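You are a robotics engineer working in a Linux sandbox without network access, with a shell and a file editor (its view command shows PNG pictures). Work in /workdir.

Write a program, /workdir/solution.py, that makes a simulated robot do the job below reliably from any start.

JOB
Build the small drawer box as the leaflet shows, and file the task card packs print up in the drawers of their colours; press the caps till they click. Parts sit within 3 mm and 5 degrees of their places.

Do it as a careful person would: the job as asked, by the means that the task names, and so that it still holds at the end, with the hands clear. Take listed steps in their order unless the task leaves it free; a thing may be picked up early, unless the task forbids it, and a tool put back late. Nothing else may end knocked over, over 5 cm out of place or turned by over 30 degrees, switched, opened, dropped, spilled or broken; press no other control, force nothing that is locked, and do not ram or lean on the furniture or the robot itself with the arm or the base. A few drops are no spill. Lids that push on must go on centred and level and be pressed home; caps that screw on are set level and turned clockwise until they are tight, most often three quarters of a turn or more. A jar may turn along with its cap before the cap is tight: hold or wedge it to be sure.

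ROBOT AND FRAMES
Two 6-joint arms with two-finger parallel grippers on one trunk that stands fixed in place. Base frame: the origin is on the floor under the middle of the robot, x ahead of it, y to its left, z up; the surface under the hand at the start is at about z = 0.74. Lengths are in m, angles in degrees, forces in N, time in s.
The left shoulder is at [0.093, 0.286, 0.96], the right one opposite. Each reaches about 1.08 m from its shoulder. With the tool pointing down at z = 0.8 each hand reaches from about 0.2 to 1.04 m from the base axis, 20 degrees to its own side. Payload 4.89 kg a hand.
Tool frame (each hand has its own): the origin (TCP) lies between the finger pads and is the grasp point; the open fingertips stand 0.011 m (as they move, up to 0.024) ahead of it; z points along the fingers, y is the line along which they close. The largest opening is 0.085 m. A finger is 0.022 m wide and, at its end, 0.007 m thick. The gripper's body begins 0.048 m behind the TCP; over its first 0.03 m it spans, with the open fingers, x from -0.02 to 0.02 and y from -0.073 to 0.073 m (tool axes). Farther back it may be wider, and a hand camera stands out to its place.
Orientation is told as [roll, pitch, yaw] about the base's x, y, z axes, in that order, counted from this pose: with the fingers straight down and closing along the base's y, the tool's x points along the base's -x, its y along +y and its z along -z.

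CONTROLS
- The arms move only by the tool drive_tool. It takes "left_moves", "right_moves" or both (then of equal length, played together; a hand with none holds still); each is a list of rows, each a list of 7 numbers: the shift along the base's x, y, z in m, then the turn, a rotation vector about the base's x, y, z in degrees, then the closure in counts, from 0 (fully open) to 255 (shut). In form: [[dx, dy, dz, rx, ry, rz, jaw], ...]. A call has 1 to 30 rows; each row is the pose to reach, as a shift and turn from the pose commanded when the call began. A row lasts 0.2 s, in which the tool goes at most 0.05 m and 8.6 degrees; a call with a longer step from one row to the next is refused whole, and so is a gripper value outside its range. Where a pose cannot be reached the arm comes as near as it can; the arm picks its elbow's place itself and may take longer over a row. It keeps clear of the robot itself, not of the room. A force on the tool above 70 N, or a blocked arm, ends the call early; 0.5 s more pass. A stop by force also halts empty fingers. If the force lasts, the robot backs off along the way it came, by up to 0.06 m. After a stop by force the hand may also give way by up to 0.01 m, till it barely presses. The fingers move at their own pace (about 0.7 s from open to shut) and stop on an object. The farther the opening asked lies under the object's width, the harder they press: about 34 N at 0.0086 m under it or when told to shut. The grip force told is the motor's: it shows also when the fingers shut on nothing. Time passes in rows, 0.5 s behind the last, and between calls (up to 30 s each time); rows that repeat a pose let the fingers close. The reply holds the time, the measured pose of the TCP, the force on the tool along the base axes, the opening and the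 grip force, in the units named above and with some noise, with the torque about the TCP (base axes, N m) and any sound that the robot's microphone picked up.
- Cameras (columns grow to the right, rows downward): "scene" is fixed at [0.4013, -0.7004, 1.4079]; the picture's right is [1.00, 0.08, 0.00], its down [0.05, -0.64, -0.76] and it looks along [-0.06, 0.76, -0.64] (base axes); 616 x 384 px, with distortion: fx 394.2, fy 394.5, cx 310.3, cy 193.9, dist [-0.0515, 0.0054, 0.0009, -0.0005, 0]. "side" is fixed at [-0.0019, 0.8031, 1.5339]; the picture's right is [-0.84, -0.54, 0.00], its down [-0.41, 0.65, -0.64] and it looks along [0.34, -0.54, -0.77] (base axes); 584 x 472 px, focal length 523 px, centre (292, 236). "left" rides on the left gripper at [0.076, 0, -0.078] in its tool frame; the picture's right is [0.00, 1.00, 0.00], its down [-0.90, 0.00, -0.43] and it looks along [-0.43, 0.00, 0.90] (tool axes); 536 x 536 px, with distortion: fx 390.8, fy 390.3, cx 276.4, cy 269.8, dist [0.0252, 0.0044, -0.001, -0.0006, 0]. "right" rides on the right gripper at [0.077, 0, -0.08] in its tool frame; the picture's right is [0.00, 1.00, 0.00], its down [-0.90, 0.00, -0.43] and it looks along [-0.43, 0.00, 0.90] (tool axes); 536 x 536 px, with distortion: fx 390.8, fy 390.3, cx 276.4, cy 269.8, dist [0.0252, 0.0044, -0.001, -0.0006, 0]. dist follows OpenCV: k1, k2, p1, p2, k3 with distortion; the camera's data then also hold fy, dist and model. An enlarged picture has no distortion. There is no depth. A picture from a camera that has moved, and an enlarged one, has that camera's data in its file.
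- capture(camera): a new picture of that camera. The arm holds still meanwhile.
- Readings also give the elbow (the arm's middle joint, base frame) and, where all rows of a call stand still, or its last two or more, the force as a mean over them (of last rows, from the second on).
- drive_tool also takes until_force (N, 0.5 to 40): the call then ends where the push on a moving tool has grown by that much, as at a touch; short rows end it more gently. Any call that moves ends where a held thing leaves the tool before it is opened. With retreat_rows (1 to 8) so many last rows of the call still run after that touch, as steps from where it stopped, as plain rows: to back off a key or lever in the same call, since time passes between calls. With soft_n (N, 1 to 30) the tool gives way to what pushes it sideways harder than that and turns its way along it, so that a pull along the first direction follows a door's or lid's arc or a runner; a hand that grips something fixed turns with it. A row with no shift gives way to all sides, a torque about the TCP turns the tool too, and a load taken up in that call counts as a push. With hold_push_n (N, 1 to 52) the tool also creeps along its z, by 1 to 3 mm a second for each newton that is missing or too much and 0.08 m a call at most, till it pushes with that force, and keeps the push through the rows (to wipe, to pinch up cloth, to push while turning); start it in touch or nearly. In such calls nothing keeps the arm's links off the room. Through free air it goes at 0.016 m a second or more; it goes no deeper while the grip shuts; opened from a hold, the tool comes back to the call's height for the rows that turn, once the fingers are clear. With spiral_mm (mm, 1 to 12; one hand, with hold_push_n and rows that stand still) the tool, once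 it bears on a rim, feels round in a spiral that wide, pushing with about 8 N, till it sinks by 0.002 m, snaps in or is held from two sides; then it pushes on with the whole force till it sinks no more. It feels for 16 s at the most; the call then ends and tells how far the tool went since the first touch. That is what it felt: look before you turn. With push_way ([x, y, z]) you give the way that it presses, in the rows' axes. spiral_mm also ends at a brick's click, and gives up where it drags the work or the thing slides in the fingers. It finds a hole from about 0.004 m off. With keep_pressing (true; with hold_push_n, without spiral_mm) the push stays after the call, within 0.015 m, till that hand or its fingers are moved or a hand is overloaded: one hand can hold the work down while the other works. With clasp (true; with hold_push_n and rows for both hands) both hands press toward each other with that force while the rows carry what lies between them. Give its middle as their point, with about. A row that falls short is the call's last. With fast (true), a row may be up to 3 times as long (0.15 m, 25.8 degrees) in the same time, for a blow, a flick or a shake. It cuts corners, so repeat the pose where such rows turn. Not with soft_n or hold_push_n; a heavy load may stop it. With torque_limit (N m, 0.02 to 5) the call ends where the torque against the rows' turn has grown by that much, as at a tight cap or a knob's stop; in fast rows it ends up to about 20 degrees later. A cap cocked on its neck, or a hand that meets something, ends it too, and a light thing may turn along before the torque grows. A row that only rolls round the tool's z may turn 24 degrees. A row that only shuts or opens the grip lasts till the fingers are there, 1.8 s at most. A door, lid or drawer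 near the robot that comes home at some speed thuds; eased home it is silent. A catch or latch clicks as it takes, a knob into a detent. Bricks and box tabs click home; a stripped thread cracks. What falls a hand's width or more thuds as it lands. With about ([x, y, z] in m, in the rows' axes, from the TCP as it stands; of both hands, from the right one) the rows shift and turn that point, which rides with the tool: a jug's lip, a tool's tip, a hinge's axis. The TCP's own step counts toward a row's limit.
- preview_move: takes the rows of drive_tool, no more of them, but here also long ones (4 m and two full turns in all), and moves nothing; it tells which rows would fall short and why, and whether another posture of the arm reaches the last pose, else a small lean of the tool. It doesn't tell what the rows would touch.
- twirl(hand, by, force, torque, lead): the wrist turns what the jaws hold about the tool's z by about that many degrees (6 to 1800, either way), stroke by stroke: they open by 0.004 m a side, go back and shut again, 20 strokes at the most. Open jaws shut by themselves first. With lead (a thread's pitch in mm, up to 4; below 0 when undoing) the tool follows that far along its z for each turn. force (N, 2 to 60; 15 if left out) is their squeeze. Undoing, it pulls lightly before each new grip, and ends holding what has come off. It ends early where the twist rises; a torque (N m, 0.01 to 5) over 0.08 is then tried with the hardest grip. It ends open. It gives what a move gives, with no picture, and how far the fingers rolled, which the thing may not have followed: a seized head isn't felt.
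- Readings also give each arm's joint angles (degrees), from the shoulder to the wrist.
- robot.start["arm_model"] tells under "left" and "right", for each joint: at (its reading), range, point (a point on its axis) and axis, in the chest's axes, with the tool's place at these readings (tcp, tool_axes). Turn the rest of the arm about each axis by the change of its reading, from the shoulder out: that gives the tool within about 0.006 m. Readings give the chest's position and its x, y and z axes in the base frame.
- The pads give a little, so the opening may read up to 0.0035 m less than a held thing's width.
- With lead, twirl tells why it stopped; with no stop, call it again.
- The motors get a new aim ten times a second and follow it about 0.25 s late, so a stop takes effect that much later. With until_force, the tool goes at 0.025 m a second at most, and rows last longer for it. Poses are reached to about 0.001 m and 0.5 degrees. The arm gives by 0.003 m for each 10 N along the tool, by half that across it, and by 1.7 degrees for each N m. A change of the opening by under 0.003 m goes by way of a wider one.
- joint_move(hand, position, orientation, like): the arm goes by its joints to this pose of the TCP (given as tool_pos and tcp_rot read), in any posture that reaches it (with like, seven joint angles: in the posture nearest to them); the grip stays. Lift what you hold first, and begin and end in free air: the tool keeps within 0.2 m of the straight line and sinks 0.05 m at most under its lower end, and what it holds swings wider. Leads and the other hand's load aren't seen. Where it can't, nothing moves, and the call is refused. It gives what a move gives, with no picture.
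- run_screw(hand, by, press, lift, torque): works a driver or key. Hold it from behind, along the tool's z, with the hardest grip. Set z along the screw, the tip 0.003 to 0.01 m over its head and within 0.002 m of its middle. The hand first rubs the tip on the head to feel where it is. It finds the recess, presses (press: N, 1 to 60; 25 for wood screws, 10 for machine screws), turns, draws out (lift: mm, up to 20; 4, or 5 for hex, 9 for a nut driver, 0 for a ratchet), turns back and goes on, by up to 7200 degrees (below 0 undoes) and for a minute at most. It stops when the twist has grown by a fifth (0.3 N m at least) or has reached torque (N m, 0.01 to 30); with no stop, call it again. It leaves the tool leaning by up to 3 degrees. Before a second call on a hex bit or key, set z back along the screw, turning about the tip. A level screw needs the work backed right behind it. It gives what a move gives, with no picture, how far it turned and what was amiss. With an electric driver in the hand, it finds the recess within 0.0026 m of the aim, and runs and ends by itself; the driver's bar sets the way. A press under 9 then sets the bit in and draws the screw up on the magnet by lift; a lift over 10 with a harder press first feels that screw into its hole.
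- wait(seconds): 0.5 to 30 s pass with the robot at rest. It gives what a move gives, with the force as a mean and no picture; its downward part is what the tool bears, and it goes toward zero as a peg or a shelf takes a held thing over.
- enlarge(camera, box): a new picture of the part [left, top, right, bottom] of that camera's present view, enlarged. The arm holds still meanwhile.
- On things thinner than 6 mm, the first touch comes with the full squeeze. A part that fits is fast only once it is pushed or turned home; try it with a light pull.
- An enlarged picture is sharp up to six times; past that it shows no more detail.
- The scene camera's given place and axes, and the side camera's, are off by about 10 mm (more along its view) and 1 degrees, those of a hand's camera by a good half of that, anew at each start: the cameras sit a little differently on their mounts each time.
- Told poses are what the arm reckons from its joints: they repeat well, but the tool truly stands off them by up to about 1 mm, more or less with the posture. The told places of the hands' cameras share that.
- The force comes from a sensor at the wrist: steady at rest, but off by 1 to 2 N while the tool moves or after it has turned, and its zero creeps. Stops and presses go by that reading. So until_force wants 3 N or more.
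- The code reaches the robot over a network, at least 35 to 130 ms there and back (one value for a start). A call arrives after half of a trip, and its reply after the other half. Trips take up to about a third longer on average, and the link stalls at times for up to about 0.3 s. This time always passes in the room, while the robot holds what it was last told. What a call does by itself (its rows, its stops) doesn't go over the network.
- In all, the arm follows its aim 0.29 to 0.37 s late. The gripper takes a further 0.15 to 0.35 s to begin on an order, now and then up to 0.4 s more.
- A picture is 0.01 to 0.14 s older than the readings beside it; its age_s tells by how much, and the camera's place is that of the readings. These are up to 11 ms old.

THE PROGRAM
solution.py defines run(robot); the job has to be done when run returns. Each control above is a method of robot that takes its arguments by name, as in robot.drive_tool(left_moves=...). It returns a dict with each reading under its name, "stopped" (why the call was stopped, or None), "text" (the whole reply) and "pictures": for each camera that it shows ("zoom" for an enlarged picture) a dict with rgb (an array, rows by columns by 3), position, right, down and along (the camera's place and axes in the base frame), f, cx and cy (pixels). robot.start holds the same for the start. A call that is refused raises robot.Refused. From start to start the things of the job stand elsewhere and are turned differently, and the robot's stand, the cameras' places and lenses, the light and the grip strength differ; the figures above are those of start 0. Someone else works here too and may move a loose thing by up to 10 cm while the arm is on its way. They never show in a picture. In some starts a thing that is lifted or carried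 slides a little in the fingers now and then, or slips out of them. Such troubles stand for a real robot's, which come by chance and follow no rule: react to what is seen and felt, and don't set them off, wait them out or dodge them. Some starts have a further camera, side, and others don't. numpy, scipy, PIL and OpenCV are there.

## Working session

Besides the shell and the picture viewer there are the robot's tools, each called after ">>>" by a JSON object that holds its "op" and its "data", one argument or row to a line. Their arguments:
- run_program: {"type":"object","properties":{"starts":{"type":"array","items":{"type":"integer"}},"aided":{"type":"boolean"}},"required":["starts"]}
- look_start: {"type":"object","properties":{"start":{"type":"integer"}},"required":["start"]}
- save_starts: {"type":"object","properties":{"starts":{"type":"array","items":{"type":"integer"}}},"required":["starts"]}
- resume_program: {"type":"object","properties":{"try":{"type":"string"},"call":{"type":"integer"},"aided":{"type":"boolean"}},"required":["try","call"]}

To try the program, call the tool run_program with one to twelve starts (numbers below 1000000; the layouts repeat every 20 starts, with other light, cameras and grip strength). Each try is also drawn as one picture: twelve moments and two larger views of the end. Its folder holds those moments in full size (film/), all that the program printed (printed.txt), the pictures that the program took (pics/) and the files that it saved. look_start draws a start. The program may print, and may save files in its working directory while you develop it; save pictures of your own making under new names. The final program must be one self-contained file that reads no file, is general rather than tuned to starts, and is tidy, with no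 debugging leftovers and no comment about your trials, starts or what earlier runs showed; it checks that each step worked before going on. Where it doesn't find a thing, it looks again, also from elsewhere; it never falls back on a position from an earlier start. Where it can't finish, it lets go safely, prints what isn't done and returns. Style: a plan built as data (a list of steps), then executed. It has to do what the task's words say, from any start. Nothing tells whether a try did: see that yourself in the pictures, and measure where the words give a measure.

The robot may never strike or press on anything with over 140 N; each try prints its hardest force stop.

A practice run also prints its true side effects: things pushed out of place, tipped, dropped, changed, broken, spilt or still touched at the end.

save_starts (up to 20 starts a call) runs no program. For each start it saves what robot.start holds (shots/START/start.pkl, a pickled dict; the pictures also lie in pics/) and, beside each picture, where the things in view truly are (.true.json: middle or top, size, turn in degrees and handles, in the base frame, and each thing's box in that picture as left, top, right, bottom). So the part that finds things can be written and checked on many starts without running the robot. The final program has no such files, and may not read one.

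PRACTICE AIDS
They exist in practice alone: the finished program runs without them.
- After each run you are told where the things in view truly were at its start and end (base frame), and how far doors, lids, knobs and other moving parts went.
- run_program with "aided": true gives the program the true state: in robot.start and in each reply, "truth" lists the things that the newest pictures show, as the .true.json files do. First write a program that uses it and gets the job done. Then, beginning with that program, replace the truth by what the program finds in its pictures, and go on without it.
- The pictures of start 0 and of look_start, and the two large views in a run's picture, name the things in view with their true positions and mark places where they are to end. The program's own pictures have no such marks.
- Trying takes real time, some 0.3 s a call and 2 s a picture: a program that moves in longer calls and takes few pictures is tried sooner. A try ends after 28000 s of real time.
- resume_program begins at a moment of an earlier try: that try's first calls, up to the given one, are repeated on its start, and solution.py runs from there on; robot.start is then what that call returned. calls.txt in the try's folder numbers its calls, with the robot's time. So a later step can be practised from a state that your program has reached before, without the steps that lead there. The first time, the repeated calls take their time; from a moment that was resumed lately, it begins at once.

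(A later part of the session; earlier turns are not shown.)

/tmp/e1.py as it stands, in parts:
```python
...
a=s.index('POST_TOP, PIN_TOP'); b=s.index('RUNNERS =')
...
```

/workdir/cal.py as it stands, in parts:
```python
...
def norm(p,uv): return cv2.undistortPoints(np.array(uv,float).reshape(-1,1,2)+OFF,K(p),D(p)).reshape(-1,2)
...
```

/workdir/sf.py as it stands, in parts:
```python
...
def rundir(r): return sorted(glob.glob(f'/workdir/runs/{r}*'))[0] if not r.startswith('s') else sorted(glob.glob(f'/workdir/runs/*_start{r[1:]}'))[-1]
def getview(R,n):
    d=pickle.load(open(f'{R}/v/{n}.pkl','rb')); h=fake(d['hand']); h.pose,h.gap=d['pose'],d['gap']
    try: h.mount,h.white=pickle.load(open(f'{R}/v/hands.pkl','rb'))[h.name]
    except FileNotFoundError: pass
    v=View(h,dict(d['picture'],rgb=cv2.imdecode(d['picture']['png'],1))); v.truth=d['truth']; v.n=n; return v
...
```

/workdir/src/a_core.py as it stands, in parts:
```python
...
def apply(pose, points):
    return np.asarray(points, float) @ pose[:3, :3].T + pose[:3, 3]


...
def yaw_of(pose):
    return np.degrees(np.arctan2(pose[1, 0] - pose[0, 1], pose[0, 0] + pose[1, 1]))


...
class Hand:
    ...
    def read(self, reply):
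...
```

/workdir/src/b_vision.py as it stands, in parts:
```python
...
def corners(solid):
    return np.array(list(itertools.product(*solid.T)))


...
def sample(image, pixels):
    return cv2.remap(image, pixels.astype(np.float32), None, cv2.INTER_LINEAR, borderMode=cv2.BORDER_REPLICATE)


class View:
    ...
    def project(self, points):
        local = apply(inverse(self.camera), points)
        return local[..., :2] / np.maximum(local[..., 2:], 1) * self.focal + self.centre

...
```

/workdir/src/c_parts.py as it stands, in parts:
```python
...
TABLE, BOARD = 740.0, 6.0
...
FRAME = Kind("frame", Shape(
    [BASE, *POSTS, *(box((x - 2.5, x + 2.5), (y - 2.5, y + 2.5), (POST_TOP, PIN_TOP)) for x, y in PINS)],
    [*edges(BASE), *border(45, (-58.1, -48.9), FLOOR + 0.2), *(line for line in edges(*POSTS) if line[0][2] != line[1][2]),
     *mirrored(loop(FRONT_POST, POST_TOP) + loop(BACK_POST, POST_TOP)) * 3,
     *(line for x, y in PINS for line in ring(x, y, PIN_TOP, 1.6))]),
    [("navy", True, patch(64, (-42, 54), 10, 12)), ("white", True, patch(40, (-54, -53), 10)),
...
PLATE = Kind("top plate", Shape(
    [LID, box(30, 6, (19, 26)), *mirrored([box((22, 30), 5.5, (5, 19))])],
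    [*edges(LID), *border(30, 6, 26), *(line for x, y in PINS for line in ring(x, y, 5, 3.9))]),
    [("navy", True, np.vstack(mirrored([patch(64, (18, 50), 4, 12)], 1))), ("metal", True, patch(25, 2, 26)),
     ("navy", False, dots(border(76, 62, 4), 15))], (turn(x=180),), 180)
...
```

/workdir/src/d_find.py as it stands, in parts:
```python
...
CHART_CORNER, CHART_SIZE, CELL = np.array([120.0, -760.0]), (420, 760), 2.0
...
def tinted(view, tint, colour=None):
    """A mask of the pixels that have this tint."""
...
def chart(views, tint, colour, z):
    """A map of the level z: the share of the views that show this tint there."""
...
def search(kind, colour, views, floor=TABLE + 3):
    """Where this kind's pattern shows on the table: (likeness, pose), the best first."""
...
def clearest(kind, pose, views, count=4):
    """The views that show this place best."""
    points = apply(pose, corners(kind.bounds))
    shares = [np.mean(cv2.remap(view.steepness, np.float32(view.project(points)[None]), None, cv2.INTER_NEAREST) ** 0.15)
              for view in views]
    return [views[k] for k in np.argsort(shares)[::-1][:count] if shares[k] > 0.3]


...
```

```bash
cd /workdir; cat src/d_find.py; cat devtail.py | head -150
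```

```text
# ---------------------------------------------------------------- finding parts

CHART_CORNER, CHART_SIZE, CELL = np.array([120.0, -760.0]), (420, 760), 2.0
HUES = {"green": (120, 40, 0.27), "yellow": (47, 14, 0.53), "pink": (341, 25, 0.28), "blue": (210, 13, 0.36)}


def table_colour(views):
    """The colour that the grey table has in these views."""
    pixels = np.vstack([view.tone[view.open_area > 0][::7] for view in views])
    light = pixels.max(axis=1)
    pixels = pixels[(light > np.percentile(light, 35)) & (light < 250)]
    casts, cast = np.log(pixels[:, ::2] + 1) - np.log(pixels[:, 1:2] + 1), np.zeros(2)
    for radius in (0.2, 0.12, 0.08, 0.05, 0.05):
        near = np.linalg.norm(casts - cast, axis=1) < radius
        cast = np.median(casts[near], axis=0)
    return np.median(pixels[near], axis=0)


def tinted(view, tint, colour=None):
    """A mask of the pixels that have this tint."""
    hue, strength, light = view.shades
    navy = (np.abs(hue - 230) < 14) & (strength > 0.24) & (light < 0.95)
    if tint == "navy":
        return navy
    if tint == "white":
        return (strength < 0.2) & (light > 0.6)
    if tint == "metal":
        return (strength < 0.22) & (light > 0.25)
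    if tint == "wood":
        return (np.abs(hue - 38) < 9) & (strength > 0.2) & (strength < 0.5) & (light > 0.3)
    if tint == "black":
        span = int(36 * view.focal[0] / (view.eye[2] - TABLE))
        ground = cv2.morphologyEx(light, cv2.MORPH_CLOSE, np.ones((span, span), np.uint8))
        return (light < np.minimum(0.62, 0.66 * ground)) & (light * strength < 0.11) & ~navy
    middle, width, least = HUES[colour]
    if tint == "strong":
        return (np.abs(wrap(hue - middle)) < width) & (strength > least) & (light > 0.06) & ~(navy & (hue > 219))
    faint = (np.abs(wrap(hue - middle)) < width + 15) & (strength > 0.04)
    if tint == "faint":
        return faint & (strength > 0.08) & (light > 0.15) & ~navy & ((np.abs(hue - 31) > 11) | (strength > 0.53))
    return faint & (strength < least) & (light > 0.45)


def chart(views, tint, colour, z):
    """A map of the level z: the share of the views that show this tint there."""
    cells = np.float32([[0, 0], [40, 0], [0, 40], [40, 40]])
    total = np.zeros((*CHART_SIZE[::-1], 2), np.float32)
    for view in views:
        near = cells + np.float32((view.at_height(view.size / 2, z)[:2] - CHART_CORNER) / CELL)
        pixels = view.project(np.c_[CHART_CORNER + near * CELL, np.full(4, z)])
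        layers = np.dstack([view.steepness * tinted(view, tint, colour), view.steepness])
        total += cv2.warpPerspective(layers, cv2.getPerspectiveTransform(np.float32(pixels), near), CHART_SIZE)
    return cv2.GaussianBlur(total[..., 0] / (total[..., 1] + 0.01), (0, 0), 0.6)


def search(kind, colour, views, floor=TABLE + 3):
    """Where this kind's pattern shows on the table: (likeness, pose), the best first."""
    charts = {key: chart(views, key[0], colour, floor + key[1]) for key in {(tint, points[0, 2]) for tint, _, points in kind.pattern}}

    def likeness(places):
        shares = {True: [], False: []}
        for tint, there, points in kind.pattern:
            spots = (points[:, 0] + 1j * points[:, 1]) * np.exp(1j * np.radians(places[:, 2:]))
            cells = (np.dstack([spots.real, spots.imag]) + places[:, None, :2] - CHART_CORNER) / CELL
            shares[there].append(sample(charts[tint, points[0, 2]], cells).mean(axis=1))
        return (np.min(shares[True], axis=0) + np.mean(shares[True], axis=0)) / 2 - np.mean(shares[False], axis=0)

    chance = np.random.default_rng(0)
    tint, _, points = kind.pattern[0]
    seeds = np.argwhere(charts[tint, points[0, 2]] > 0.4)[:, ::-1] * CELL + CHART_CORNER
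    if not len(seeds):
        return []
    places = np.c_[chance.choice(seeds, 30000), chance.uniform(-180, 180, 30000)]
    places = places[np.argsort(-np.concatenate([likeness(part) for part in np.split(places, 10)]))]
    found, apart = [], max(14, 0.4 * min(kind.bounds[1, :2] - kind.bounds[0, :2]))
    while len(places) and len(found) < (30 if kind is CAP else 12):
        place = places[0]
        for size in (4, 3, 2, 1, 0.5):
            tries = np.vstack([place, place + size * chance.normal(size=(200, 3))])
            scores = likeness(tries)
            place = tries[scores.argmax()]
        places = places[1:][np.linalg.norm(places[1:, :2] - place[:2], axis=1) > apart]
        found.append((scores.max(), level(*place[:2], floor, place[2])))
    found.sort(key=lambda entry: -entry[0])
    return [entry for k, entry in enumerate(found) if all(distance(entry[1], pose) > apart for _, pose in found[:k])]


def bedded(kind, pose):
    """The pose laid flat on the table or a board, if it nearly is."""
    for rest in map(kind.resting, itertools.chain(*kind.rests)):
        place = pose @ inverse(rest)
        floor = TABLE + BOARD * (place[2, 3] > TABLE + BOARD / 2)
        if abs(place[2, 3] - floor) < (3 if kind is CAP else 2.2) and tilt_of(place) < (22 if kind is CAP else 1.6):
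            return level(*apply(pose, kind.centre)[:2], floor, yaw_of(place)) @ rest
    return pose


def clearest(kind, pose, views, count=4):
    """The views that show this place best."""
    points = apply(pose, corners(kind.bounds))
    shares = [np.mean(cv2.remap(view.steepness, np.float32(view.project(points)[None]), None, cv2.INTER_NEAREST) ** 0.15)
              for view in views]
    return [views[k] for k in np.argsort(shares)[::-1][:count] if shares[k] > 0.3]


def mark_contrast(kind, pose, views):
    """How much light and dark shows where the part's mark would be; a middling amount if no view faces that."""
    points = apply(pose, MARKS[kind])
    lights = [sample(view.tone, view.project(points)[None]).sum(axis=2) for view in views
              if abs(unit(view.eye - points[0]) @ pose[:3, 2]) > 0.25 and not kind.shape.hides(pose, view.eye, points[:1])[0]]
    return np.median([light.std() / light.mean() for light in lights] or [0.07 if kind is PACK else 0.2])


def settle(kind, guess, views, others):
    """The best fit of a part that lies about there."""
    views = clearest(kind, guess, views)
    spin = {SIDE: (1.5, 1.5, 3), BACK: (1.5, 1.5, 3), FRAME: (1, 1, 3), CAP: (1 + 8 * abs(guess[2, 0]), 1, 0)}
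    return fit(kind.shape, guess, views, (3, 3, 3, *spin.get(kind, (3, 3, 3))), others, axes=shift(*kind.middle))


def identify(kind, guess, views, others):
    """The best fit of a part that lies about there, whichever way round."""
    start = shift(*apply(guess, kind.centre) - kind.centre) if kind is CAP else guess
    fits = [settle(kind, pose, views, others) for pose in (guess, *kind.turned(start, kind.twins))]
    found = max(fits, key=lambda other: other.count * (other.support + 0.03 * (other is fits[0]) - 0.5))
    if kind is CAP:
        found.pose = found.pose @ turn(z=-yaw_of(inverse(guess) @ found.pose))
    if kind in MARKS:
        rivals = [Fit(pose, found.support, found.count) if kind is PACK else settle(kind, pose, views, others)
                  for pose in kind.turned(found.pose, FLIPS if kind is PACK else FLIPS[::3])]
        views = clearest(kind, guess, views)
        found = max(rivals, key=lambda rival: 3 * rival.support + mark_contrast(kind, rival.pose, views) - angle(rival.pose, guess) / 1e5)
    return found


def close_look(kind, guess, views, others):
    """The best fit in a picture from near by, which also shows which way round a small part lies."""
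    return (identify if kind in (PACK, CAP) else settle)(kind, guess, views, others)


def facets(solid, spacing):
    """Middles of small patches all over a solid's faces, and their areas as vectors."""
    counts = np.ceil((solid[1] - solid[0]) / spacing).astype(int)
    sizes = (solid[1] - solid[0]) / counts
    spans = [low + size * (np.arange(count) + 0.5) for low, size, count in zip(solid[0], sizes, counts)]
    return np.array([(point, np.eye(3)[axis] * sizes.prod() / sizes[axis]) for axis in range(3)
                     for point in itertools.product(*spans[:axis], solid[:, axis], *spans[axis + 1:])]).swapaxes(0, 1)


def locate(kind, colour, views, others, alike, last):
    """Poses near the last known one in which a fallen part would cover its colours in all views, the best first.

    alike are point clouds of known things that account for these colours too.
    """
    def stains(view, tint):
        scale = view.focal[0] / (view.eye[2] - TABLE)
        mask = cv2.morphologyEx(np.uint8(tinted(view, tint, colour)), cv2.MORPH_CLOSE, np.ones([int(8 * scale) | 1] * 2))
        mask = np.where(mask, 1 - view.outline(*alike), -0.5) * view.open_area
        return cv2.GaussianBlur(np.float32(mask), (0, 0), 0.3 * spacing * scale)

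    def likeness(middles, spins):
        total, axes = 0, np.float32(spins.as_matrix()).swapaxes(1, 2)
        for (points, areas), images in blocks:
            points, areas = (points - centre) @ axes + middles[:, None], areas @ axes
            for view, image, depth in zip(views, images, depths):
                rays, pixels = middles - view.eye, view.project(points)
                sizes = np.abs(areas @ rays[..., None])[..., 0] / np.linalg.norm(rays, axis=1)[:, None] ** 3
                shares = np.where(np.linalg.norm(points - view.eye, axis=2) < sample(depth, pixels) + 4, sample(image, pixels), -0.05)
                total += np.sum(sizes * np.where(points[..., 2] > TABLE - 3, shares, -1), axis=1)
        return total

    chance, centre, spacing = np.random.default_rng(0), kind.centre, 3 + kind.radius / 6
    depths = [view.depths(others) for view in views]
    blocks = [(facets(solid, spacing), [stains(view, tint) for view in views]) for tint, solid in kind.blocks]
    seeds = chance.uniform([-170, -170, 0], [170, 170, 175], (300, 300, 3)) + [*last[:2, 3], TABLE]
    shares = sum(sample(image, view.project(seeds)) for view, image in zip(views, blocks[-1][1]))
    seeds = seeds.reshape(-1, 3)[np.argsort(-shares.ravel())[:int(5 * kind.radius)]]
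    middles, spins = chance.choice(seeds, 4000), Rotation.from_quat(chance.normal(size=(4000, 4)))
    best = np.argsort(-likeness(middles, spins))[:24]
    for size in np.geomspace(0.3, 0.02, 18):
        changes, parents = size * chance.normal(size=(24 * 24, 6)), np.repeat(best, 24)
        changes[::24] = 0
        middles, spins = middles[parents] + changes[:, :3] * kind.radius / 2, Rotation.from_rotvec(changes[:, 3:]) * spins[parents]
        scores = likeness(middles, spins)
        best = scores.reshape(24, 24).argmax(axis=1) + 24 * np.arange(24)
    poses = []
    for index in best[np.argsort(-scores[best])]:
        pose = shift(*middles[index]) @ turn(*spins[index].as_rotvec(degrees=True)) @ shift(*-centre)
        pose = min(kind.turned(pose, FLIPS), key=lambda other: angle(other, last))
        if all(np.linalg.norm(apply(pose, centre) - apply(other, centre)) > 8 or kind is not CAP and angle(pose, other) > 8
               for other in poses):
            poses.append(pose)
    return poses[:3]


def refine(kind, guess, views, others):
    """The best fit that the edges lead to from a rough guess."""
    def loose(pose):
        return fit(kind.shape, pose, views, [5] * 6, others, axes=shift(*kind.middle))

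    found, lengthwise = identify(kind, guess, views, others), np.eye(3)[np.argmax(kind.bounds[1] - kind.bounds[0])]
    for slides in ([0], [-14, 14, -30, 30]):
        if found.support < 0.75 and kind is not CAP:
            guesses = [pose @ shift(*slide * lengthwise) for slide in slides for pose in kind.turned(found.pose, FLIPS[::3])]
            rough = max(map(loose, guesses), key=lambda other: other.support)
            found = max(found, identify(kind, loose(rough.pose).pose, views, others), key=lambda other: other.support)
    return found


def sweep(kind, guess, views, others):
    """The best fit of a part that may have been pushed by a few cm."""
    fits, steps = [settle(kind, guess, views, others)], range(-24, 25, 12)
    if fits[0].support < 0.72:
        rough = [settle(kind, guess @ level(x, y, 0, yaw), clearest(kind, guess, views, 1), others)
                 for x, y, yaw in itertools.product(steps, steps, (-8, 0, 8))]
        fits += [settle(kind, found.pose, views, others) for found in sorted(rough, key=lambda found: -found.evidence)[:3]]
    return max(fits, key=lambda found: found.support)


def settle_flat(kind, guess, views, others):
    """The best fit of a part whose height and tilt are known."""
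    return fit(kind.shape, guess, clearest(kind, guess, views), (2, 2, 0.1, 0.02, 0.02, 2), others, axes=shift(*kind.middle))


def agreement(thing, pose, views, others):
    """The share of the thing's visible pattern that has the right tint."""
    hits = []
    for view, (tint, there, points) in itertools.product(views, thing.kind.pattern):
        if there:
            points = apply(pose, points)
            pixels = np.round(view.project(points)).astype(int).clip(0, view.size - 1)
            seen = view.open_area[pixels[:, 1], pixels[:, 0]] > 0
            for shape, place in others:
                seen &= ~shape.hides(place, view.eye, points)
            hits += list(tinted(view, tint, thing.colour)[pixels[seen, 1], pixels[seen, 0]])
    return np.mean(hits) if len(hits) > 5 else 1.0


def convincing(thing, found, views, others):
    if thing.carrier:
        return found.support > (0.6 if len(views) > 1 and thing.kind is BACK else 0.72)
    if found.support > 0.8 and found.evidence > 40:
        return True
    return found.support > (0.6 if thing.kind is SIDE else 0.66) and agreement(thing, found.pose, views, others) > 0.5


# ======== development only
import pickle, time, traceback, os, sys
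np.set_printoptions(precision=1,suppress=True,linewidth=170)
def vec(T): return np.r_[T[:3,3],rotation_of(T)]
LOG=open('log.txt','w',buffering=1)
def log(*a): print(*a,file=LOG)
os.makedirs('v',exist_ok=True)
_T=Counter(); _N=Counter(); RESUME=None; LAX=False
_n=[0]; _truth=[None]; _calls=[0]
_vi=View.__init__
def _init(self,hand,picture):
    _vi(self,hand,picture); self.n=-1; self.truth=_truth[0]
    if 'position' in picture:
        self.n=_n[0]; _n[0]+=1
        pic={k:v for k,v in picture.items() if k!='rgb'}; pic['png']=cv2.imencode('.jpg',np.asarray(picture['rgb']),[1,98,cv2.IMWRITE_JPEG_SAMPLING_FACTOR,cv2.IMWRITE_JPEG_SAMPLING_FACTOR_444])[1]
        pickle.dump(dict(hand=hand.name,pose=hand.pose,gap=hand.gap,picture=pic,truth=_truth[0]),open(f'v/{self.n}.pkl','wb'))
View.__init__=_init
_fit=fit; _k=[0]
KINDS={'frame':FRAME,'side':SIDE,'back':BACK,'drawer':DRAWER,'pack':PACK,'plate':PLATE,'cap':CAP}
def _name(shape): return next((n for n,k in KINDS.items() if k.shape is shape),None)
def fit(shape,guess,views,spread,others=(),**kw):
    r=_fit(shape,guess,views,spread,others,**kw); nm=_name(shape)
    if views and views[0].n>=0 and not (sys._getframe(1).f_code.co_name=='measure' and sys._getframe(2).f_locals.get('found') and r.support<.85):
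        _k[0]+=1; r.k=_k[0]
        if _quiet[0]<2 or sys._getframe(2).f_locals.get('best') is None or sys._getframe(2).f_locals['best'].pose is guess: pickle.dump(dict(name=nm or vars(shape),guess=guess,views=[v.n for v in views],spread=spread,kw=kw,others=[(s.solids,p) for s,p in others],pose=r.pose),open(f'v/f{_k[0]}.pkl','wb'))
        pickle.dump({h.name:(h.mount,h.white) for h in _B[0].hands},open('v/hands.pkl','wb'))
        f=sys._getframe(1)
        while f.f_code.co_name in ('<genexpr>','settle','identify','confirm','<listcomp>'): f=f.f_back
        if not _quiet[0]: log(f'  fit{_k[0]} {f.f_code.co_name} {nm} v{[v.n for v in views]} s={r.support:.2f} n={sum(len(m[1]) for m in r.matches)} d={vec(inverse(guess)@r.pose)} at {r.pose[:3,3]}')
    return r
_quiet=[0]; _id=identify
def identify(kind,guess,views,others):
    k=_k[0]; _quiet[0]=1
    try: r=_id(kind,guess,views,others)
    finally: _quiet[0]=0
    f=sys._getframe(1)
    while f.f_code.co_name in ('<genexpr>','confirm','<listcomp>'): f=f.f_back
    log(f'  fit{getattr(r,"k",0)} {f.f_code.co_name} id {kind.name} s={r.support:.2f} n={sum(len(m[1]) for m in r.matches)} d={vec(inverse(guess)@r.pose)} at {r.pose[:3,3]} tilt {tilt_of(r.pose):.0f}'); return r
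_sw=sweep
def sweep(kind,guess,*a):
    k=_k[0]; _quiet[0]=2
    try: r=_sw(kind,guess,*a)
    finally: _quiet[0]=0
    log(f'  fit{getattr(r,"k",0)} sweep {kind.name} x{_k[0]-k} s={r.support:.2f} n={sum(len(m[1]) for m in r.matches)} d={vec(inverse(guess)@r.pose)} at {r.pose[:3,3]}'); return r
_ag=agreement
def agreement(*a):
    r=_ag(*a); log(f'    agree {r:.2f}'); return r
class Spy:
    def __init__(s,r):
        s.r=r; s.start=r.start; s.Refused=r.Refused
        if RESUME: s.start=dict(r.start,pictures={n:s.capture(camera=n)['pictures'][n] for n in ('left','right')})
    def __getattr__(s,n):
        def call(**kw):
            _calls[0]+=1
            t=time.time(); r=getattr(s.r,n)(**kw); _T[n]+=time.time()-t; _N[n]+=1; _truth[0]=r.get('truth',_truth[0])
            if n=='drive_tool':
                h='left' if 'left_moves' in kw else 'right'; o={k:v for k,v in kw.items() if 'moves' not in k}
                f=sys._getframe(1)
                while f.f_code.co_name in ('drive','move','grip','_dr'): f=f.f_back
                extra={k:v for k,v in r.items() if 'sound' in k or 'hear' in k}
                log(f"    #{_calls[0]} {f.f_code.co_name} {h[0]} {np.array(r[h+'_tool_pos'])*1000} F{np.array(r[h+'_wrist_force'])} g{r[h+'_finger_gap']*1000:.1f}",o or '',(r['stopped'] or '')[:90],extra or '',[l for l in r['text'].split('\n') if any(w in l for w in ('click','thud','sound'))] or '')
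            if n=='preview_move' and 'fall short' in r['text']: log('    PREVIEW',list(kw),len(list(kw.values())[0]),r['text'][:400].replace('\n',' | '))
            return r
        return call
def _save(b,text):
    if b.site is not None and not any(h.load for h in b.hands) and not os.path.exists(f'v/{text}.state'): pickle.dump(dict(parts=[(t.offset,b.parts.index(t.carrier) if t.carrier in b.parts else None,t.lost) for t in b.parts],hands=[(h.mount,h.white,h.jaw) for h in b.hands],leaflet=b.leaflet.pose,boards=[(t.name,t.kind.bounds,t.pose) for t in b.boards],racks=[(t.name,t.kind.bounds,t.pose) for t in b.racks],bound=[t.bound and (b.parts.index(t.bound[0]),t.bound[1]) for t in b.parts],site=b.site,area=b.area),open(f'v/{text}.state','wb'))
def _load(b,run,text):
    d=pickle.load(open(f'/workdir/runs/{run}/v/{text}.state','rb'))
    for t,(o,c,l) in zip(b.parts,d['parts']): t.offset,t.carrier,t.lost=o,None if c is None else b.parts[c],l
    for h,x in zip(b.hands,d['hands']): h.mount,h.white,h.jaw=x
    b.leaflet=Thing(LEAFLET,offset=d['leaflet'],lost=False); b.boards=[fixture(*x) for x in d['boards']]; b.site,b.area=d['site'],d['area']; b.racks=[fixture(*x) for x in d['racks']]
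    for t,x in zip(b.parts,d['bound']): t.bound=x and (b.parts[x[0]],x[1])
_B=[None]; _mp=make_plan; _run=run
def make_plan(bench):
    _B[0]=bench; plan=_mp(bench); t0=time.time()
    def wrapped(step):
        def action(*a):
            log(f'STEP {step.text} t={time.time()-t0:.0f} cpu={time.process_time():.0f} call={_calls[0]}')
            _save(bench,_calls[0])
            try:
                step.action(*a)
                if a[1:] and a[1].carrier: log('  SEAT',step.text,vec(a[1].offset))
            except Exception as e:
                log('  FAIL',step.text,':',repr(e),[f'{f.name}:{f.lineno}' for f in traceback.extract_tb(e.__traceback__)[1:]])
                if not (LAX and 'sit in its place' in str(e)): raise
        return Step(step.text,action,step.done,step.arguments,step.patience)
    if RESUME:
        _load(bench,*RESUME)
    return [wrapped(s) for s in plan if not any(w in s.text for w in SKIP)]
def run(robot):
    t0=time.time()
    try: _run(Spy(robot))
    except Exception as e: print(repr(e)); log(traceback.format_exc())
    log(f'END t={time.time()-t0:.0f} cpu={time.process_time():.0f} pics={_n[0]}',{k:(_N[k],round(v)) for k,v in _T.items()})
_trace=Bench.trace
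def _tr(self,thing,views):
    log(f'  TRACE {self.parts.index(thing)} v{[v.n for v in views]} {thing.name}'); r=_trace(self,thing,views)
    key={'top plate':'plate'}.get(thing.kind.name,thing.kind.name); c=apply(thing.pose,thing.kind.middle)
    X=sorted((x for v in views for x in v.truth or [] if key in x['name'] and (thing.colour or '') in x['name'] and (key!='drawer' or 'frame' not in x['name'])),key=lambda x:np.linalg.norm(np.array(x['centre'])*1000-c))
    log(f'  TRACED {thing.name} {r} at {c} tilt {tilt_of(thing.pose):.0f} truth',[(x['centre'],x['tilt']) for x in X[:1]]); return r
Bench.trace=_tr
_take=Bench.take
def _tk(self,thing,goals,holds):
    r=_take(self,thing,goals,holds)
    if r and (holds is thing.kind.all_grips or tilt_of(thing.pose)>10): log(f'  RESCUE {thing.name} tilt {tilt_of(thing.pose):.0f} -> {tilt_of(r[1]):.0f} tool {tilt_of(r[0].pose@DOWN):.0f} -> {tilt_of(holding(*r)@DOWN):.0f} gap {r[0].gap:.0f}')
    return r
Bench.take=_tk
```

```bash
cd /workdir; cat smoke.py; echo ------; cat t13.py; echo -----; cat ed.py; echo ----; cat lg.sh fl.sh fails.sh; echo ----; cat extra_harness.py; ls runs | tail -12; df -h . | tail -1
```

```text
exec(open('/workdir/t11.py').read().split("if __name__=='__main__':\n    pics")[0])
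R=rundir('035_start11'); V=[getview(R,n) for n in range(15)]
b=Bench(types.SimpleNamespace(start=pickle.load(open('shots/0/start.pkl','rb'))))
for v in V: v.hand=b.hands[v.hand.name=='right']
b.overview=lambda h:[v for v in V[:13] if v.hand is h]; b.look_at=lambda *a,**k:V[13:]
survey(b); print('survey ok',b.site[:2,3]); one(R,180,None,(40,41,42,43),None)
------
# which rescue ways exist: t13.py RUN call partIndex
exec(open('/workdir/t11.py').read().split("if __name__=='__main__':\n    pics")[0])
def why(r,c,i):
    b=state(rundir(r),c); t=b.parts[i]; k=t.kind; t.bed(); t0=time.time(); P=free_places(b,t)
    print(r,t.name,np.round(vec(t.pose)),'places',[np.round(p[:2,3]).tolist() for p in P[::8]],'grips',len(k.all_grips))
    C=Counter()
    for g,h in itertools.product(k.all_grips,b.hands):
        tool=t.pose@g.pose
        if tilt_of(tool@DOWN)>=68: continue
        if not(h.reaches(tool) and h.reaches(raised(tool,HOVER))): C['reach']+=1; continue
        pts=np.vstack([h.body(tool,x) for x in (g.opening,g.width)])
        if pts[:,2].min()<TABLE-.5: C['table']+=1; continue
        hit=[o.name for o in b.around(t) if o.distances(pts).min()<.5]
        C[hit[0] if hit else f'OK{g.width:.0f}/{tilt_of(tool@DOWN):.0f}']+=1
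    print('  ',dict(C))
    for spins in k.rests: print('  ways',len(list(itertools.islice(b.ways(t,t.pose,[raised(p@k.resting(s),DROP) for p in P for s in spins],k.all_grips),20))),end='')
    print(f'  {time.time()-t0:.0f}s'); return b,t
if __name__=='__main__':
    for a in (('037_start8',155,2),('037_start16',162,3),('037_start1',384,20),('037_start13',363,19),('037_start13',411,19)): why(*a)
-----
import glob
def sub(old,new,count=1):
    hits=[p for p in glob.glob('/workdir/src/*.py') if old in open(p).read()]
    assert len(hits)>=1,('missing',old)
    if count==1: assert len(hits)==1 and open(hits[0]).read().count(old)==1,('ambiguous',old)
    for p in hits: s=open(p).read(); open(p,'w').write(s.replace(old,new))
def redef(name,new):
    "replace a top-level function or a method by name"
    import re
    for p in glob.glob('/workdir/src/*.py'):
        L=open(p).read().split('\n')
        for i,l in enumerate(L):
            m=re.match(r'( *)def '+name+r'\(',l)
            if m:
                ind=len(m.group(1)); j=i+1
                while j<len(L) and (not L[j].strip() or len(L[j])-len(L[j].lstrip())>ind): j+=1
                if new.strip():
                    while not L[j-1].strip(): j-=1
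                open(p,'w').write('\n'.join(L[:i]+(new.strip('\n').split('\n') if new.strip() else [])+L[j:])); return
    raise KeyError(name)
----
#!/bin/bash
# lg.sh START "from step text" [max lines]
f=$(ls -d /workdir/runs/*_start$1 | tail -1)/log.txt
sed -n "/STEP.*$2/,\$p" $f | sed -E 's/  +/ /g; s/\[ /[/g; s/ \]/]/g; s/\{.until_force.: ([0-9]+)\}/uf\1/; s/stopped in row [0-9]+ \([a-z]+ hand\): /STOP /' | cut -c1-170 | head -n ${3:-150}
#!/bin/bash
sed -E 's/  +/ /g; s/\[ /[/g; s/ \]/]/g; s/\{.until_force.: ([0-9]+)\}/uf\1/; s/stopped in row [0-9]+ \([a-z]+ hand\): /STOP /' | awk '/ measure /{if(m++)next} !/ measure /{m=0} {print}' | cut -c1-${1:-120}
#!/bin/bash
# fails.sh RUNNO
for d in /workdir/runs/$1_*; do echo "== $(basename $d)"; grep -E "FAIL|^END|Error" $d/log.txt | sed -E "s/Setback\(//; s/ \{.drive_tool.*//; s/[']//g; s/  +/ /g" | cut -c1-${2:-170}; done
----
SEED=0; KROWS={'side panel':(8,14)}
SCEN=[(['yellow','pink','blue','plate','cap','centre','shut'],{'side panel':1,'drawer':1,'pack':1}),(['panel','green','yellow','pink','blue'],{'frame':1,'top plate':1,'cap':1})]
_rng=None; _drops=Counter(); _arm=[None]
_lift=lift
def lift(bench,hand):
    _lift(bench,hand); t=hand.load
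    if _drops[t]<DROPS.get(t.kind.name,0) and tilt_of(t.pose)<10: _drops[t]+=1; _arm[0]=t
_drive=Hand.drive
def _dr(self,poses,**o):
    poses=list(poses)
    if self.load is not None and self.load is _arm[0]:
        _arm[0]=None; k=min(int(_rng.integers(*KROWS.get(self.load.kind.name,(3,12)))),len(poses))
        P=[]
        for p in poses[:k]: P+=between(P[-1] if P else self.pose,p,49.5,8.5)
        rows=self.rows(P); R=list(rows.values())[0]; self.set_gap(min(self.gap+14,85))
        for r in R[-2:]: r[6]=self.jaw
        log(f'  DROP {self.load.name} row {k}/{len(poses)}')
        self.read(self.robot.drive_tool(**rows)); self.jaw=255; self.read(self.robot.drive_tool(**self.rows([self.pose])))
        raise Setback('dropped by the harness')
    _drive(self,poses,**o)
Hand.drive=_dr
TRIES=6; _gone=set(); _fa=Bench.find_again; _miss=Counter()
def _find(self,thing):
    _miss[thing]+=1
    if _miss[thing]>2: thing.lost=False; _gone.add(thing); log('  FAIL GIVEUP',thing.name); return
    _fa(self,thing); _miss[thing]=0
Bench.find_again=_find
_mp2=make_plan
def make_plan(bench):
    return [Step(s.text,s.action,(lambda s:lambda b,*a: bool(a) and a[0] in _gone or s.done(b,*a))(s),s.arguments,min(s.patience,4) if s.arguments else np.inf) for s in _mp2(bench)]
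_run2=run
def run(robot):
    global _rng,SKIP,DROPS
    _rng=np.random.default_rng(int(abs(sum(robot.start['left_tool_pos']))*1e4)+SEED); log('CWD',os.getcwd())
    SKIP,DROPS=SCEN[int(os.getcwd().split('start')[-1])%len(SCEN)]; _run2(robot)
038_start16
038_start17
038_start18
038_start4
039_start17
039_start18
039_start19
039_start20
039_start21
039_start22
039_start32
039_start35
/dev/vda        252G  6.8G   75G   9% /
```

```bash
cd /workdir; head -60 runs/039_start32/log.txt | cut -c1-200 | grep -v "#"; grep -n "STEP\|FAIL" runs/039_start32/log.txt | head -20 | cut -c1-200
```

```text
STEP find the parts t=0 cpu=0 call=0
  fit1 spot id top plate s=0.92 n=1174 d=[-0.3 -1.   2.2  0.5  0.4 -0.1] at [ 531.6 -380.6  745.2] tilt 1
  fit4 spot id top plate s=0.31 n=263 d=[  0.7  -0.1   7.2 179.2   3.4  -0.6] at [ 561.5 -439.2  750.2] tilt 179
  fit6 spot id top plate s=0.35 n=314 d=[   1.3   -1.8    6.3 -178.4   -3.    -0.2] at [ 466.1 -414.   749.3] tilt 178
  FAIL find the parts : Setback('a frame is not to be seen') ['survey:1725']
STEP find the parts t=86 cpu=10 call=46
    PREVIEW ['right_moves'] 15 right hand would fall short: row 13, 14, 15 (row 13: joint 3 at its end (1 is at the shoulder); short by 0.005 m and 2.0 degrees; no clear posture reaches the last pose 
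    PREVIEW ['right_moves'] 28 right hand would fall short: row 26, 27, 28 (row 26: joint 3 at its end (1 is at the shoulder); short by 0.004 m and 0.0 degrees; no clear posture reaches the last pose 
  FAIL find the parts : Setback('a frame is not to be seen') ['survey:1725']
STEP find the parts t=162 cpu=19 call=91
  FAIL find the parts : Setback('a frame is not to be seen') ['survey:1725']
STEP find the parts t=233 cpu=30 call=137
1:STEP find the parts t=0 cpu=0 call=0
21:  FAIL find the parts : Setback('a frame is not to be seen') ['survey:1725']
22:STEP find the parts t=86 cpu=10 call=46
40:  FAIL find the parts : Setback('a frame is not to be seen') ['survey:1725']
41:STEP find the parts t=162 cpu=19 call=91
58:  FAIL find the parts : Setback('a frame is not to be seen') ['survey:1725']
59:STEP find the parts t=233 cpu=30 call=137
120:STEP stand the frame with its front to the robot t=426 cpu=82 call=219
165:STEP slide in the back panel t=506 cpu=87 call=257
199:STEP slide in the right side panel t=581 cpu=89 call=291
230:STEP slide in the left side panel t=644 cpu=92 call=317
241:  FAIL slide in the left side panel : Setback('something slipped out of the right hand') ['fit_panel:1765', 'travel:1228', 'route:1218', 'drive:176']
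242:STEP free the hands t=668 cpu=93 call=330
246:STEP find what has moved t=672 cpu=93 call=333
292:STEP slide in the left side panel t=715 cpu=110 call=346
302:  FAIL slide in the left side panel : Setback('something slipped out of the right hand') ['fit_panel:1765', 'travel:1228', 'route:1218', 'drive:176']
303:STEP free the hands t=747 cpu=111 call=358
307:STEP find what has moved t=751 cpu=111 call=361
318:STEP slide in the left side panel t=789 cpu=114 call=377
330:  FAIL slide in the left side panel : Setback('something slipped out of the right hand') ['fit_panel:1761', 'fetch:1612', 'lay_aside:1600', 'lay_down:1579', 'travel:1228', 'route:1218', 'drive:176
```

```bash
cd /workdir; cat t11.py | head -50; cat > /tmp/s32.py <<'E'
exec(open('/workdir/t11.py').read().split("if __name__=='__main__':\n    pics")[0])
R=rundir('039_start32')
for k in range(4):
    V=[getview(R,n) for n in range(13*k,13*k+13)]
    print([ (round(l,2),np.round(p[:2,3]).tolist(),round(yaw_of(p))) for l,p in search(FRAME,None,V)[:5]])
V=[getview(R,n) for n in range(13)]
print([(x['name'],x['centre'],x.get('yaw')) for v in V[:1] for x in v.truth or [] if 'frame' in x['name']])
ims=[cv2.resize(v.rgb if hasattr(v,'rgb') else np.uint8(v.tone),(300,300)) for v in V]+[np.zeros((300,300,3),np.uint8)]*2
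cv2.imwrite('v/a.jpg',np.vstack([np.hstack(ims[i:i+5]) for i in (0,5,10)])[:,:,::-1])
E
python3 /tmp/s32.py
```

```text
# offline trace on every "find what has moved" step of the given runs
exec(open('/workdir/t9.py').read().split("if __name__")[0])
import re,os
def cases(R):
    L=open(R+'/log.txt').read().split('STEP ')
    for blk in L:
        if blk.startswith('find what has moved'):
            call=int(re.search(r'call=(\d+)',blk).group(1))
            m=re.search(r'TRACE (\d+) v\[([\d, ]+)\]',blk)
            if m: yield call,int(m.group(1)),[int(x) for x in m.group(2).split(',')]
def one(R,call,idx,vs,pics):
    b=state(R,call); t=b.parts[idx] if idx is not None else next(t for t in b.parts if t.lost); V=[getview(R,n) for n in vs]; T=truth_of(R,V)
    t.put(t.pose); t.lost=True; t0=time.time(); F=[]
    global identify; _id=identify
    def identify(*a): f=_id(*a); F.append((f,a[1])); return f
    ok=b.trace(t,V); identify=_id
    print(R.split('/')[-1],call,t.name,ok,f'{time.time()-t0:.0f}s','err',np.round(err(t,T)),'tilt',round(tilt_of(t.pose)),' | '.join(f'{f.support:.2f}/{f.count} c{err(Thing(t.kind,t.colour,g),T)[0]:.0f} e{err(Thing(t.kind,t.colour,f.pose),T)[0]:.0f}' for f,g in F),flush=True)
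    if pics is not None:
        best=t.pose if ok else max(F,key=lambda x:x[0].support)[0].pose
        pics+= [show(v,dict(shape=t.kind.shape,pose=best,others=b.screens(t)),S=400,label=f'{R[-7:]} {call}') for v in V[:4]]
if __name__=='__main__':
    pics=[] if os.environ.get('P') else None
    for a in sys.argv[1:]:
        if a=='old':
            for r,c,vs in (('035_start11',180,(40,41,42,43)),('026_start7',105,(26,27,28)),('026_start4',213,(48,49,50))): one(rundir(r),c,None,vs,pics)
            continue
        r,*only=a.split(':'); R='/workdir/runs/'+r
        for c,i,vs in cases(R):
            if not only or str(c) in only: one(R,c,i,vs,pics)
    if pics: sheet(pics,4)
[(np.float32(0.95), [535.0, -387.0], 27), (np.float32(0.62), [470.0, 66.0], -176), (np.float32(0.39), [646.0, -159.0], -88), (np.float32(0.36), [515.0, -172.0], 88)]
[(np.float32(0.95), [535.0, -387.0], 27), (np.float32(0.69), [470.0, 66.0], -175), (np.float32(0.42), [512.0, -175.0], 92), (np.float32(0.41), [646.0, -169.0], -87)]
[(np.float32(0.95), [535.0, -387.0], 27), (np.float32(0.68), [472.0, 66.0], -176), (np.float32(0.38), [509.0, -165.0], 89), (np.float32(0.38), [647.0, -160.0], -83)]
[(np.float32(0.95), [535.0, -387.0], 27), (np.float32(0.66), [471.0, 66.0], -176), (np.float32(0.38), [646.0, -153.0], -90), (np.float32(0.35), [515.0, -164.0], 98)]
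[('drawer box frame', [0.471, 0.067, 0.818], -176.0)][ WARN:0@8.010] global loadsave.cpp:1063 imwrite_ Unsupported depth image for selected encoder is fallbacked to CV_8U.
```

```bash
cd /workdir; cat > /tmp/s32.py <<'E'
exec(open('/workdir/t11.py').read().split("if __name__=='__main__':\n    pics")[0])
import glob
for R in sorted(glob.glob('/workdir/runs/03[6789]_start*')):
    try: V=[getview(R,n) for n in range(13)]
    except Exception as e: print(R,e); continue
    T={x['name']:x for v in V for x in v.truth or []}
    f=np.array(T['drawer box frame']['centre'])*1000
    S=search(FRAME,None,V)
    l=[l for l,p in S if np.linalg.norm(p[:2,3]-f[:2])<15]
    P=search(PLATE,None,V)[0]
    print(R[-11:],'frame',np.round(l,2),round(T['drawer box frame']['yaw']),'plate',round(float(P[0]),2),'dist',round(np.linalg.norm(P[1][:2,3]-f[:2])),flush=True)
E
timeout 560 python3 /tmp/s32.py
```

```text
/workdir/runs/036_start0 [Errno 2] No such file or directory: '/workdir/runs/036_start0/v/7.pkl'
/workdir/runs/036_start1 [Errno 2] No such file or directory: '/workdir/runs/036_start1/v/7.pkl'
/workdir/runs/036_start12 [Errno 2] No such file or directory: '/workdir/runs/036_start12/v/7.pkl'
/workdir/runs/036_start14 [Errno 2] No such file or directory: '/workdir/runs/036_start14/v/7.pkl'
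/workdir/runs/036_start15 [Errno 2] No such file or directory: '/workdir/runs/036_start15/v/7.pkl'
/workdir/runs/036_start16 [Errno 2] No such file or directory: '/workdir/runs/036_start16/v/7.pkl'
/workdir/runs/036_start17 [Errno 2] No such file or directory: '/workdir/runs/036_start17/v/7.pkl'
/workdir/runs/036_start18 [Errno 2] No such file or directory: '/workdir/runs/036_start18/v/7.pkl'
/workdir/runs/036_start19 [Errno 2] No such file or directory: '/workdir/runs/036_start19/v/7.pkl'
/workdir/runs/036_start2 [Errno 2] No such file or directory: '/workdir/runs/036_start2/v/7.pkl'
/workdir/runs/036_start3 [Errno 2] No such file or directory: '/workdir/runs/036_start3/v/7.pkl'
/workdir/runs/036_start8 [Errno 2] No such file or directory: '/workdir/runs/036_start8/v/7.pkl'
/037_start0 frame [0.89] -79 plate 0.96 dist 321
/037_start1 frame [0.89] -32 plate 0.99 dist 431
037_start12 frame [0.83] -176 plate 0.99 dist 452
037_start13 frame [0.88] -96 plate 0.96 dist 384
037_start14 frame [0.78] -77 plate 0.99 dist 419
037_start15 frame [0.9] -177 plate 0.98 dist 367
037_start16 frame [0.86] 81 plate 0.99 dist 397Traceback (most recent call last):
  File "/tmp/s32.py", line 10, in <module>
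    P=search(PLATE,None,V)[0]
      ~~~~~~~~~~~~~~~~~~~~^^^
IndexError: list index out of range
```

```bash
cd /workdir; head -30 runs/037_start17/log.txt | cut -c1-150 | grep -v "#"; cat > /tmp/s32.py <<'E'
exec(open('/workdir/t11.py').read().split("if __name__=='__main__':\n    pics")[0])
R=rundir('039_start32')
V=[getview(R,n) for n in range(13)]
p=search(FRAME,None,V)[1][1]
for tint,there,pts in FRAME.pattern:
    c=chart(V,tint,None,TABLE+3+pts[0,2]); w=(apply(p,pts)[:,:2]-CHART_CORNER)/CELL
    print(tint,there,sample(c,w[None]).mean())
C=clearest(FRAME,p,V,4); ims=[];ms=[]
for v in C:
    px=v.project(apply(p,corners(FRAME.bounds))); lo=np.maximum(px.min(0)-20,0).astype(int); hi=(px.max(0)+20).astype(int)
    ims.append(cv2.resize(np.uint8(v.tone)[lo[1]:hi[1],lo[0]:hi[0]],(350,350))); ms.append(cv2.resize(np.dstack([np.uint8(tinted(v,t))*255 for t in ('white','white','navy')])[lo[1]:hi[1],lo[0]:hi[0]],(350,350)))
cv2.imwrite('v/a.jpg',np.vstack([np.hstack(ims),np.hstack(ms)])[:,:,::-1])
E
python3 /tmp/s32.py
```

```text
CWD /workdir/runs/037_start17
STEP find the parts t=0 cpu=1 call=0
  FAIL find the parts : Setback('the right camera does not show its fingers') ['survey:1678', 'calibrate:565']
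STEP find the parts t=88 cpu=4 call=46
navy True 0.5193213
white True 0.99464595
navy False 0.013669975
```

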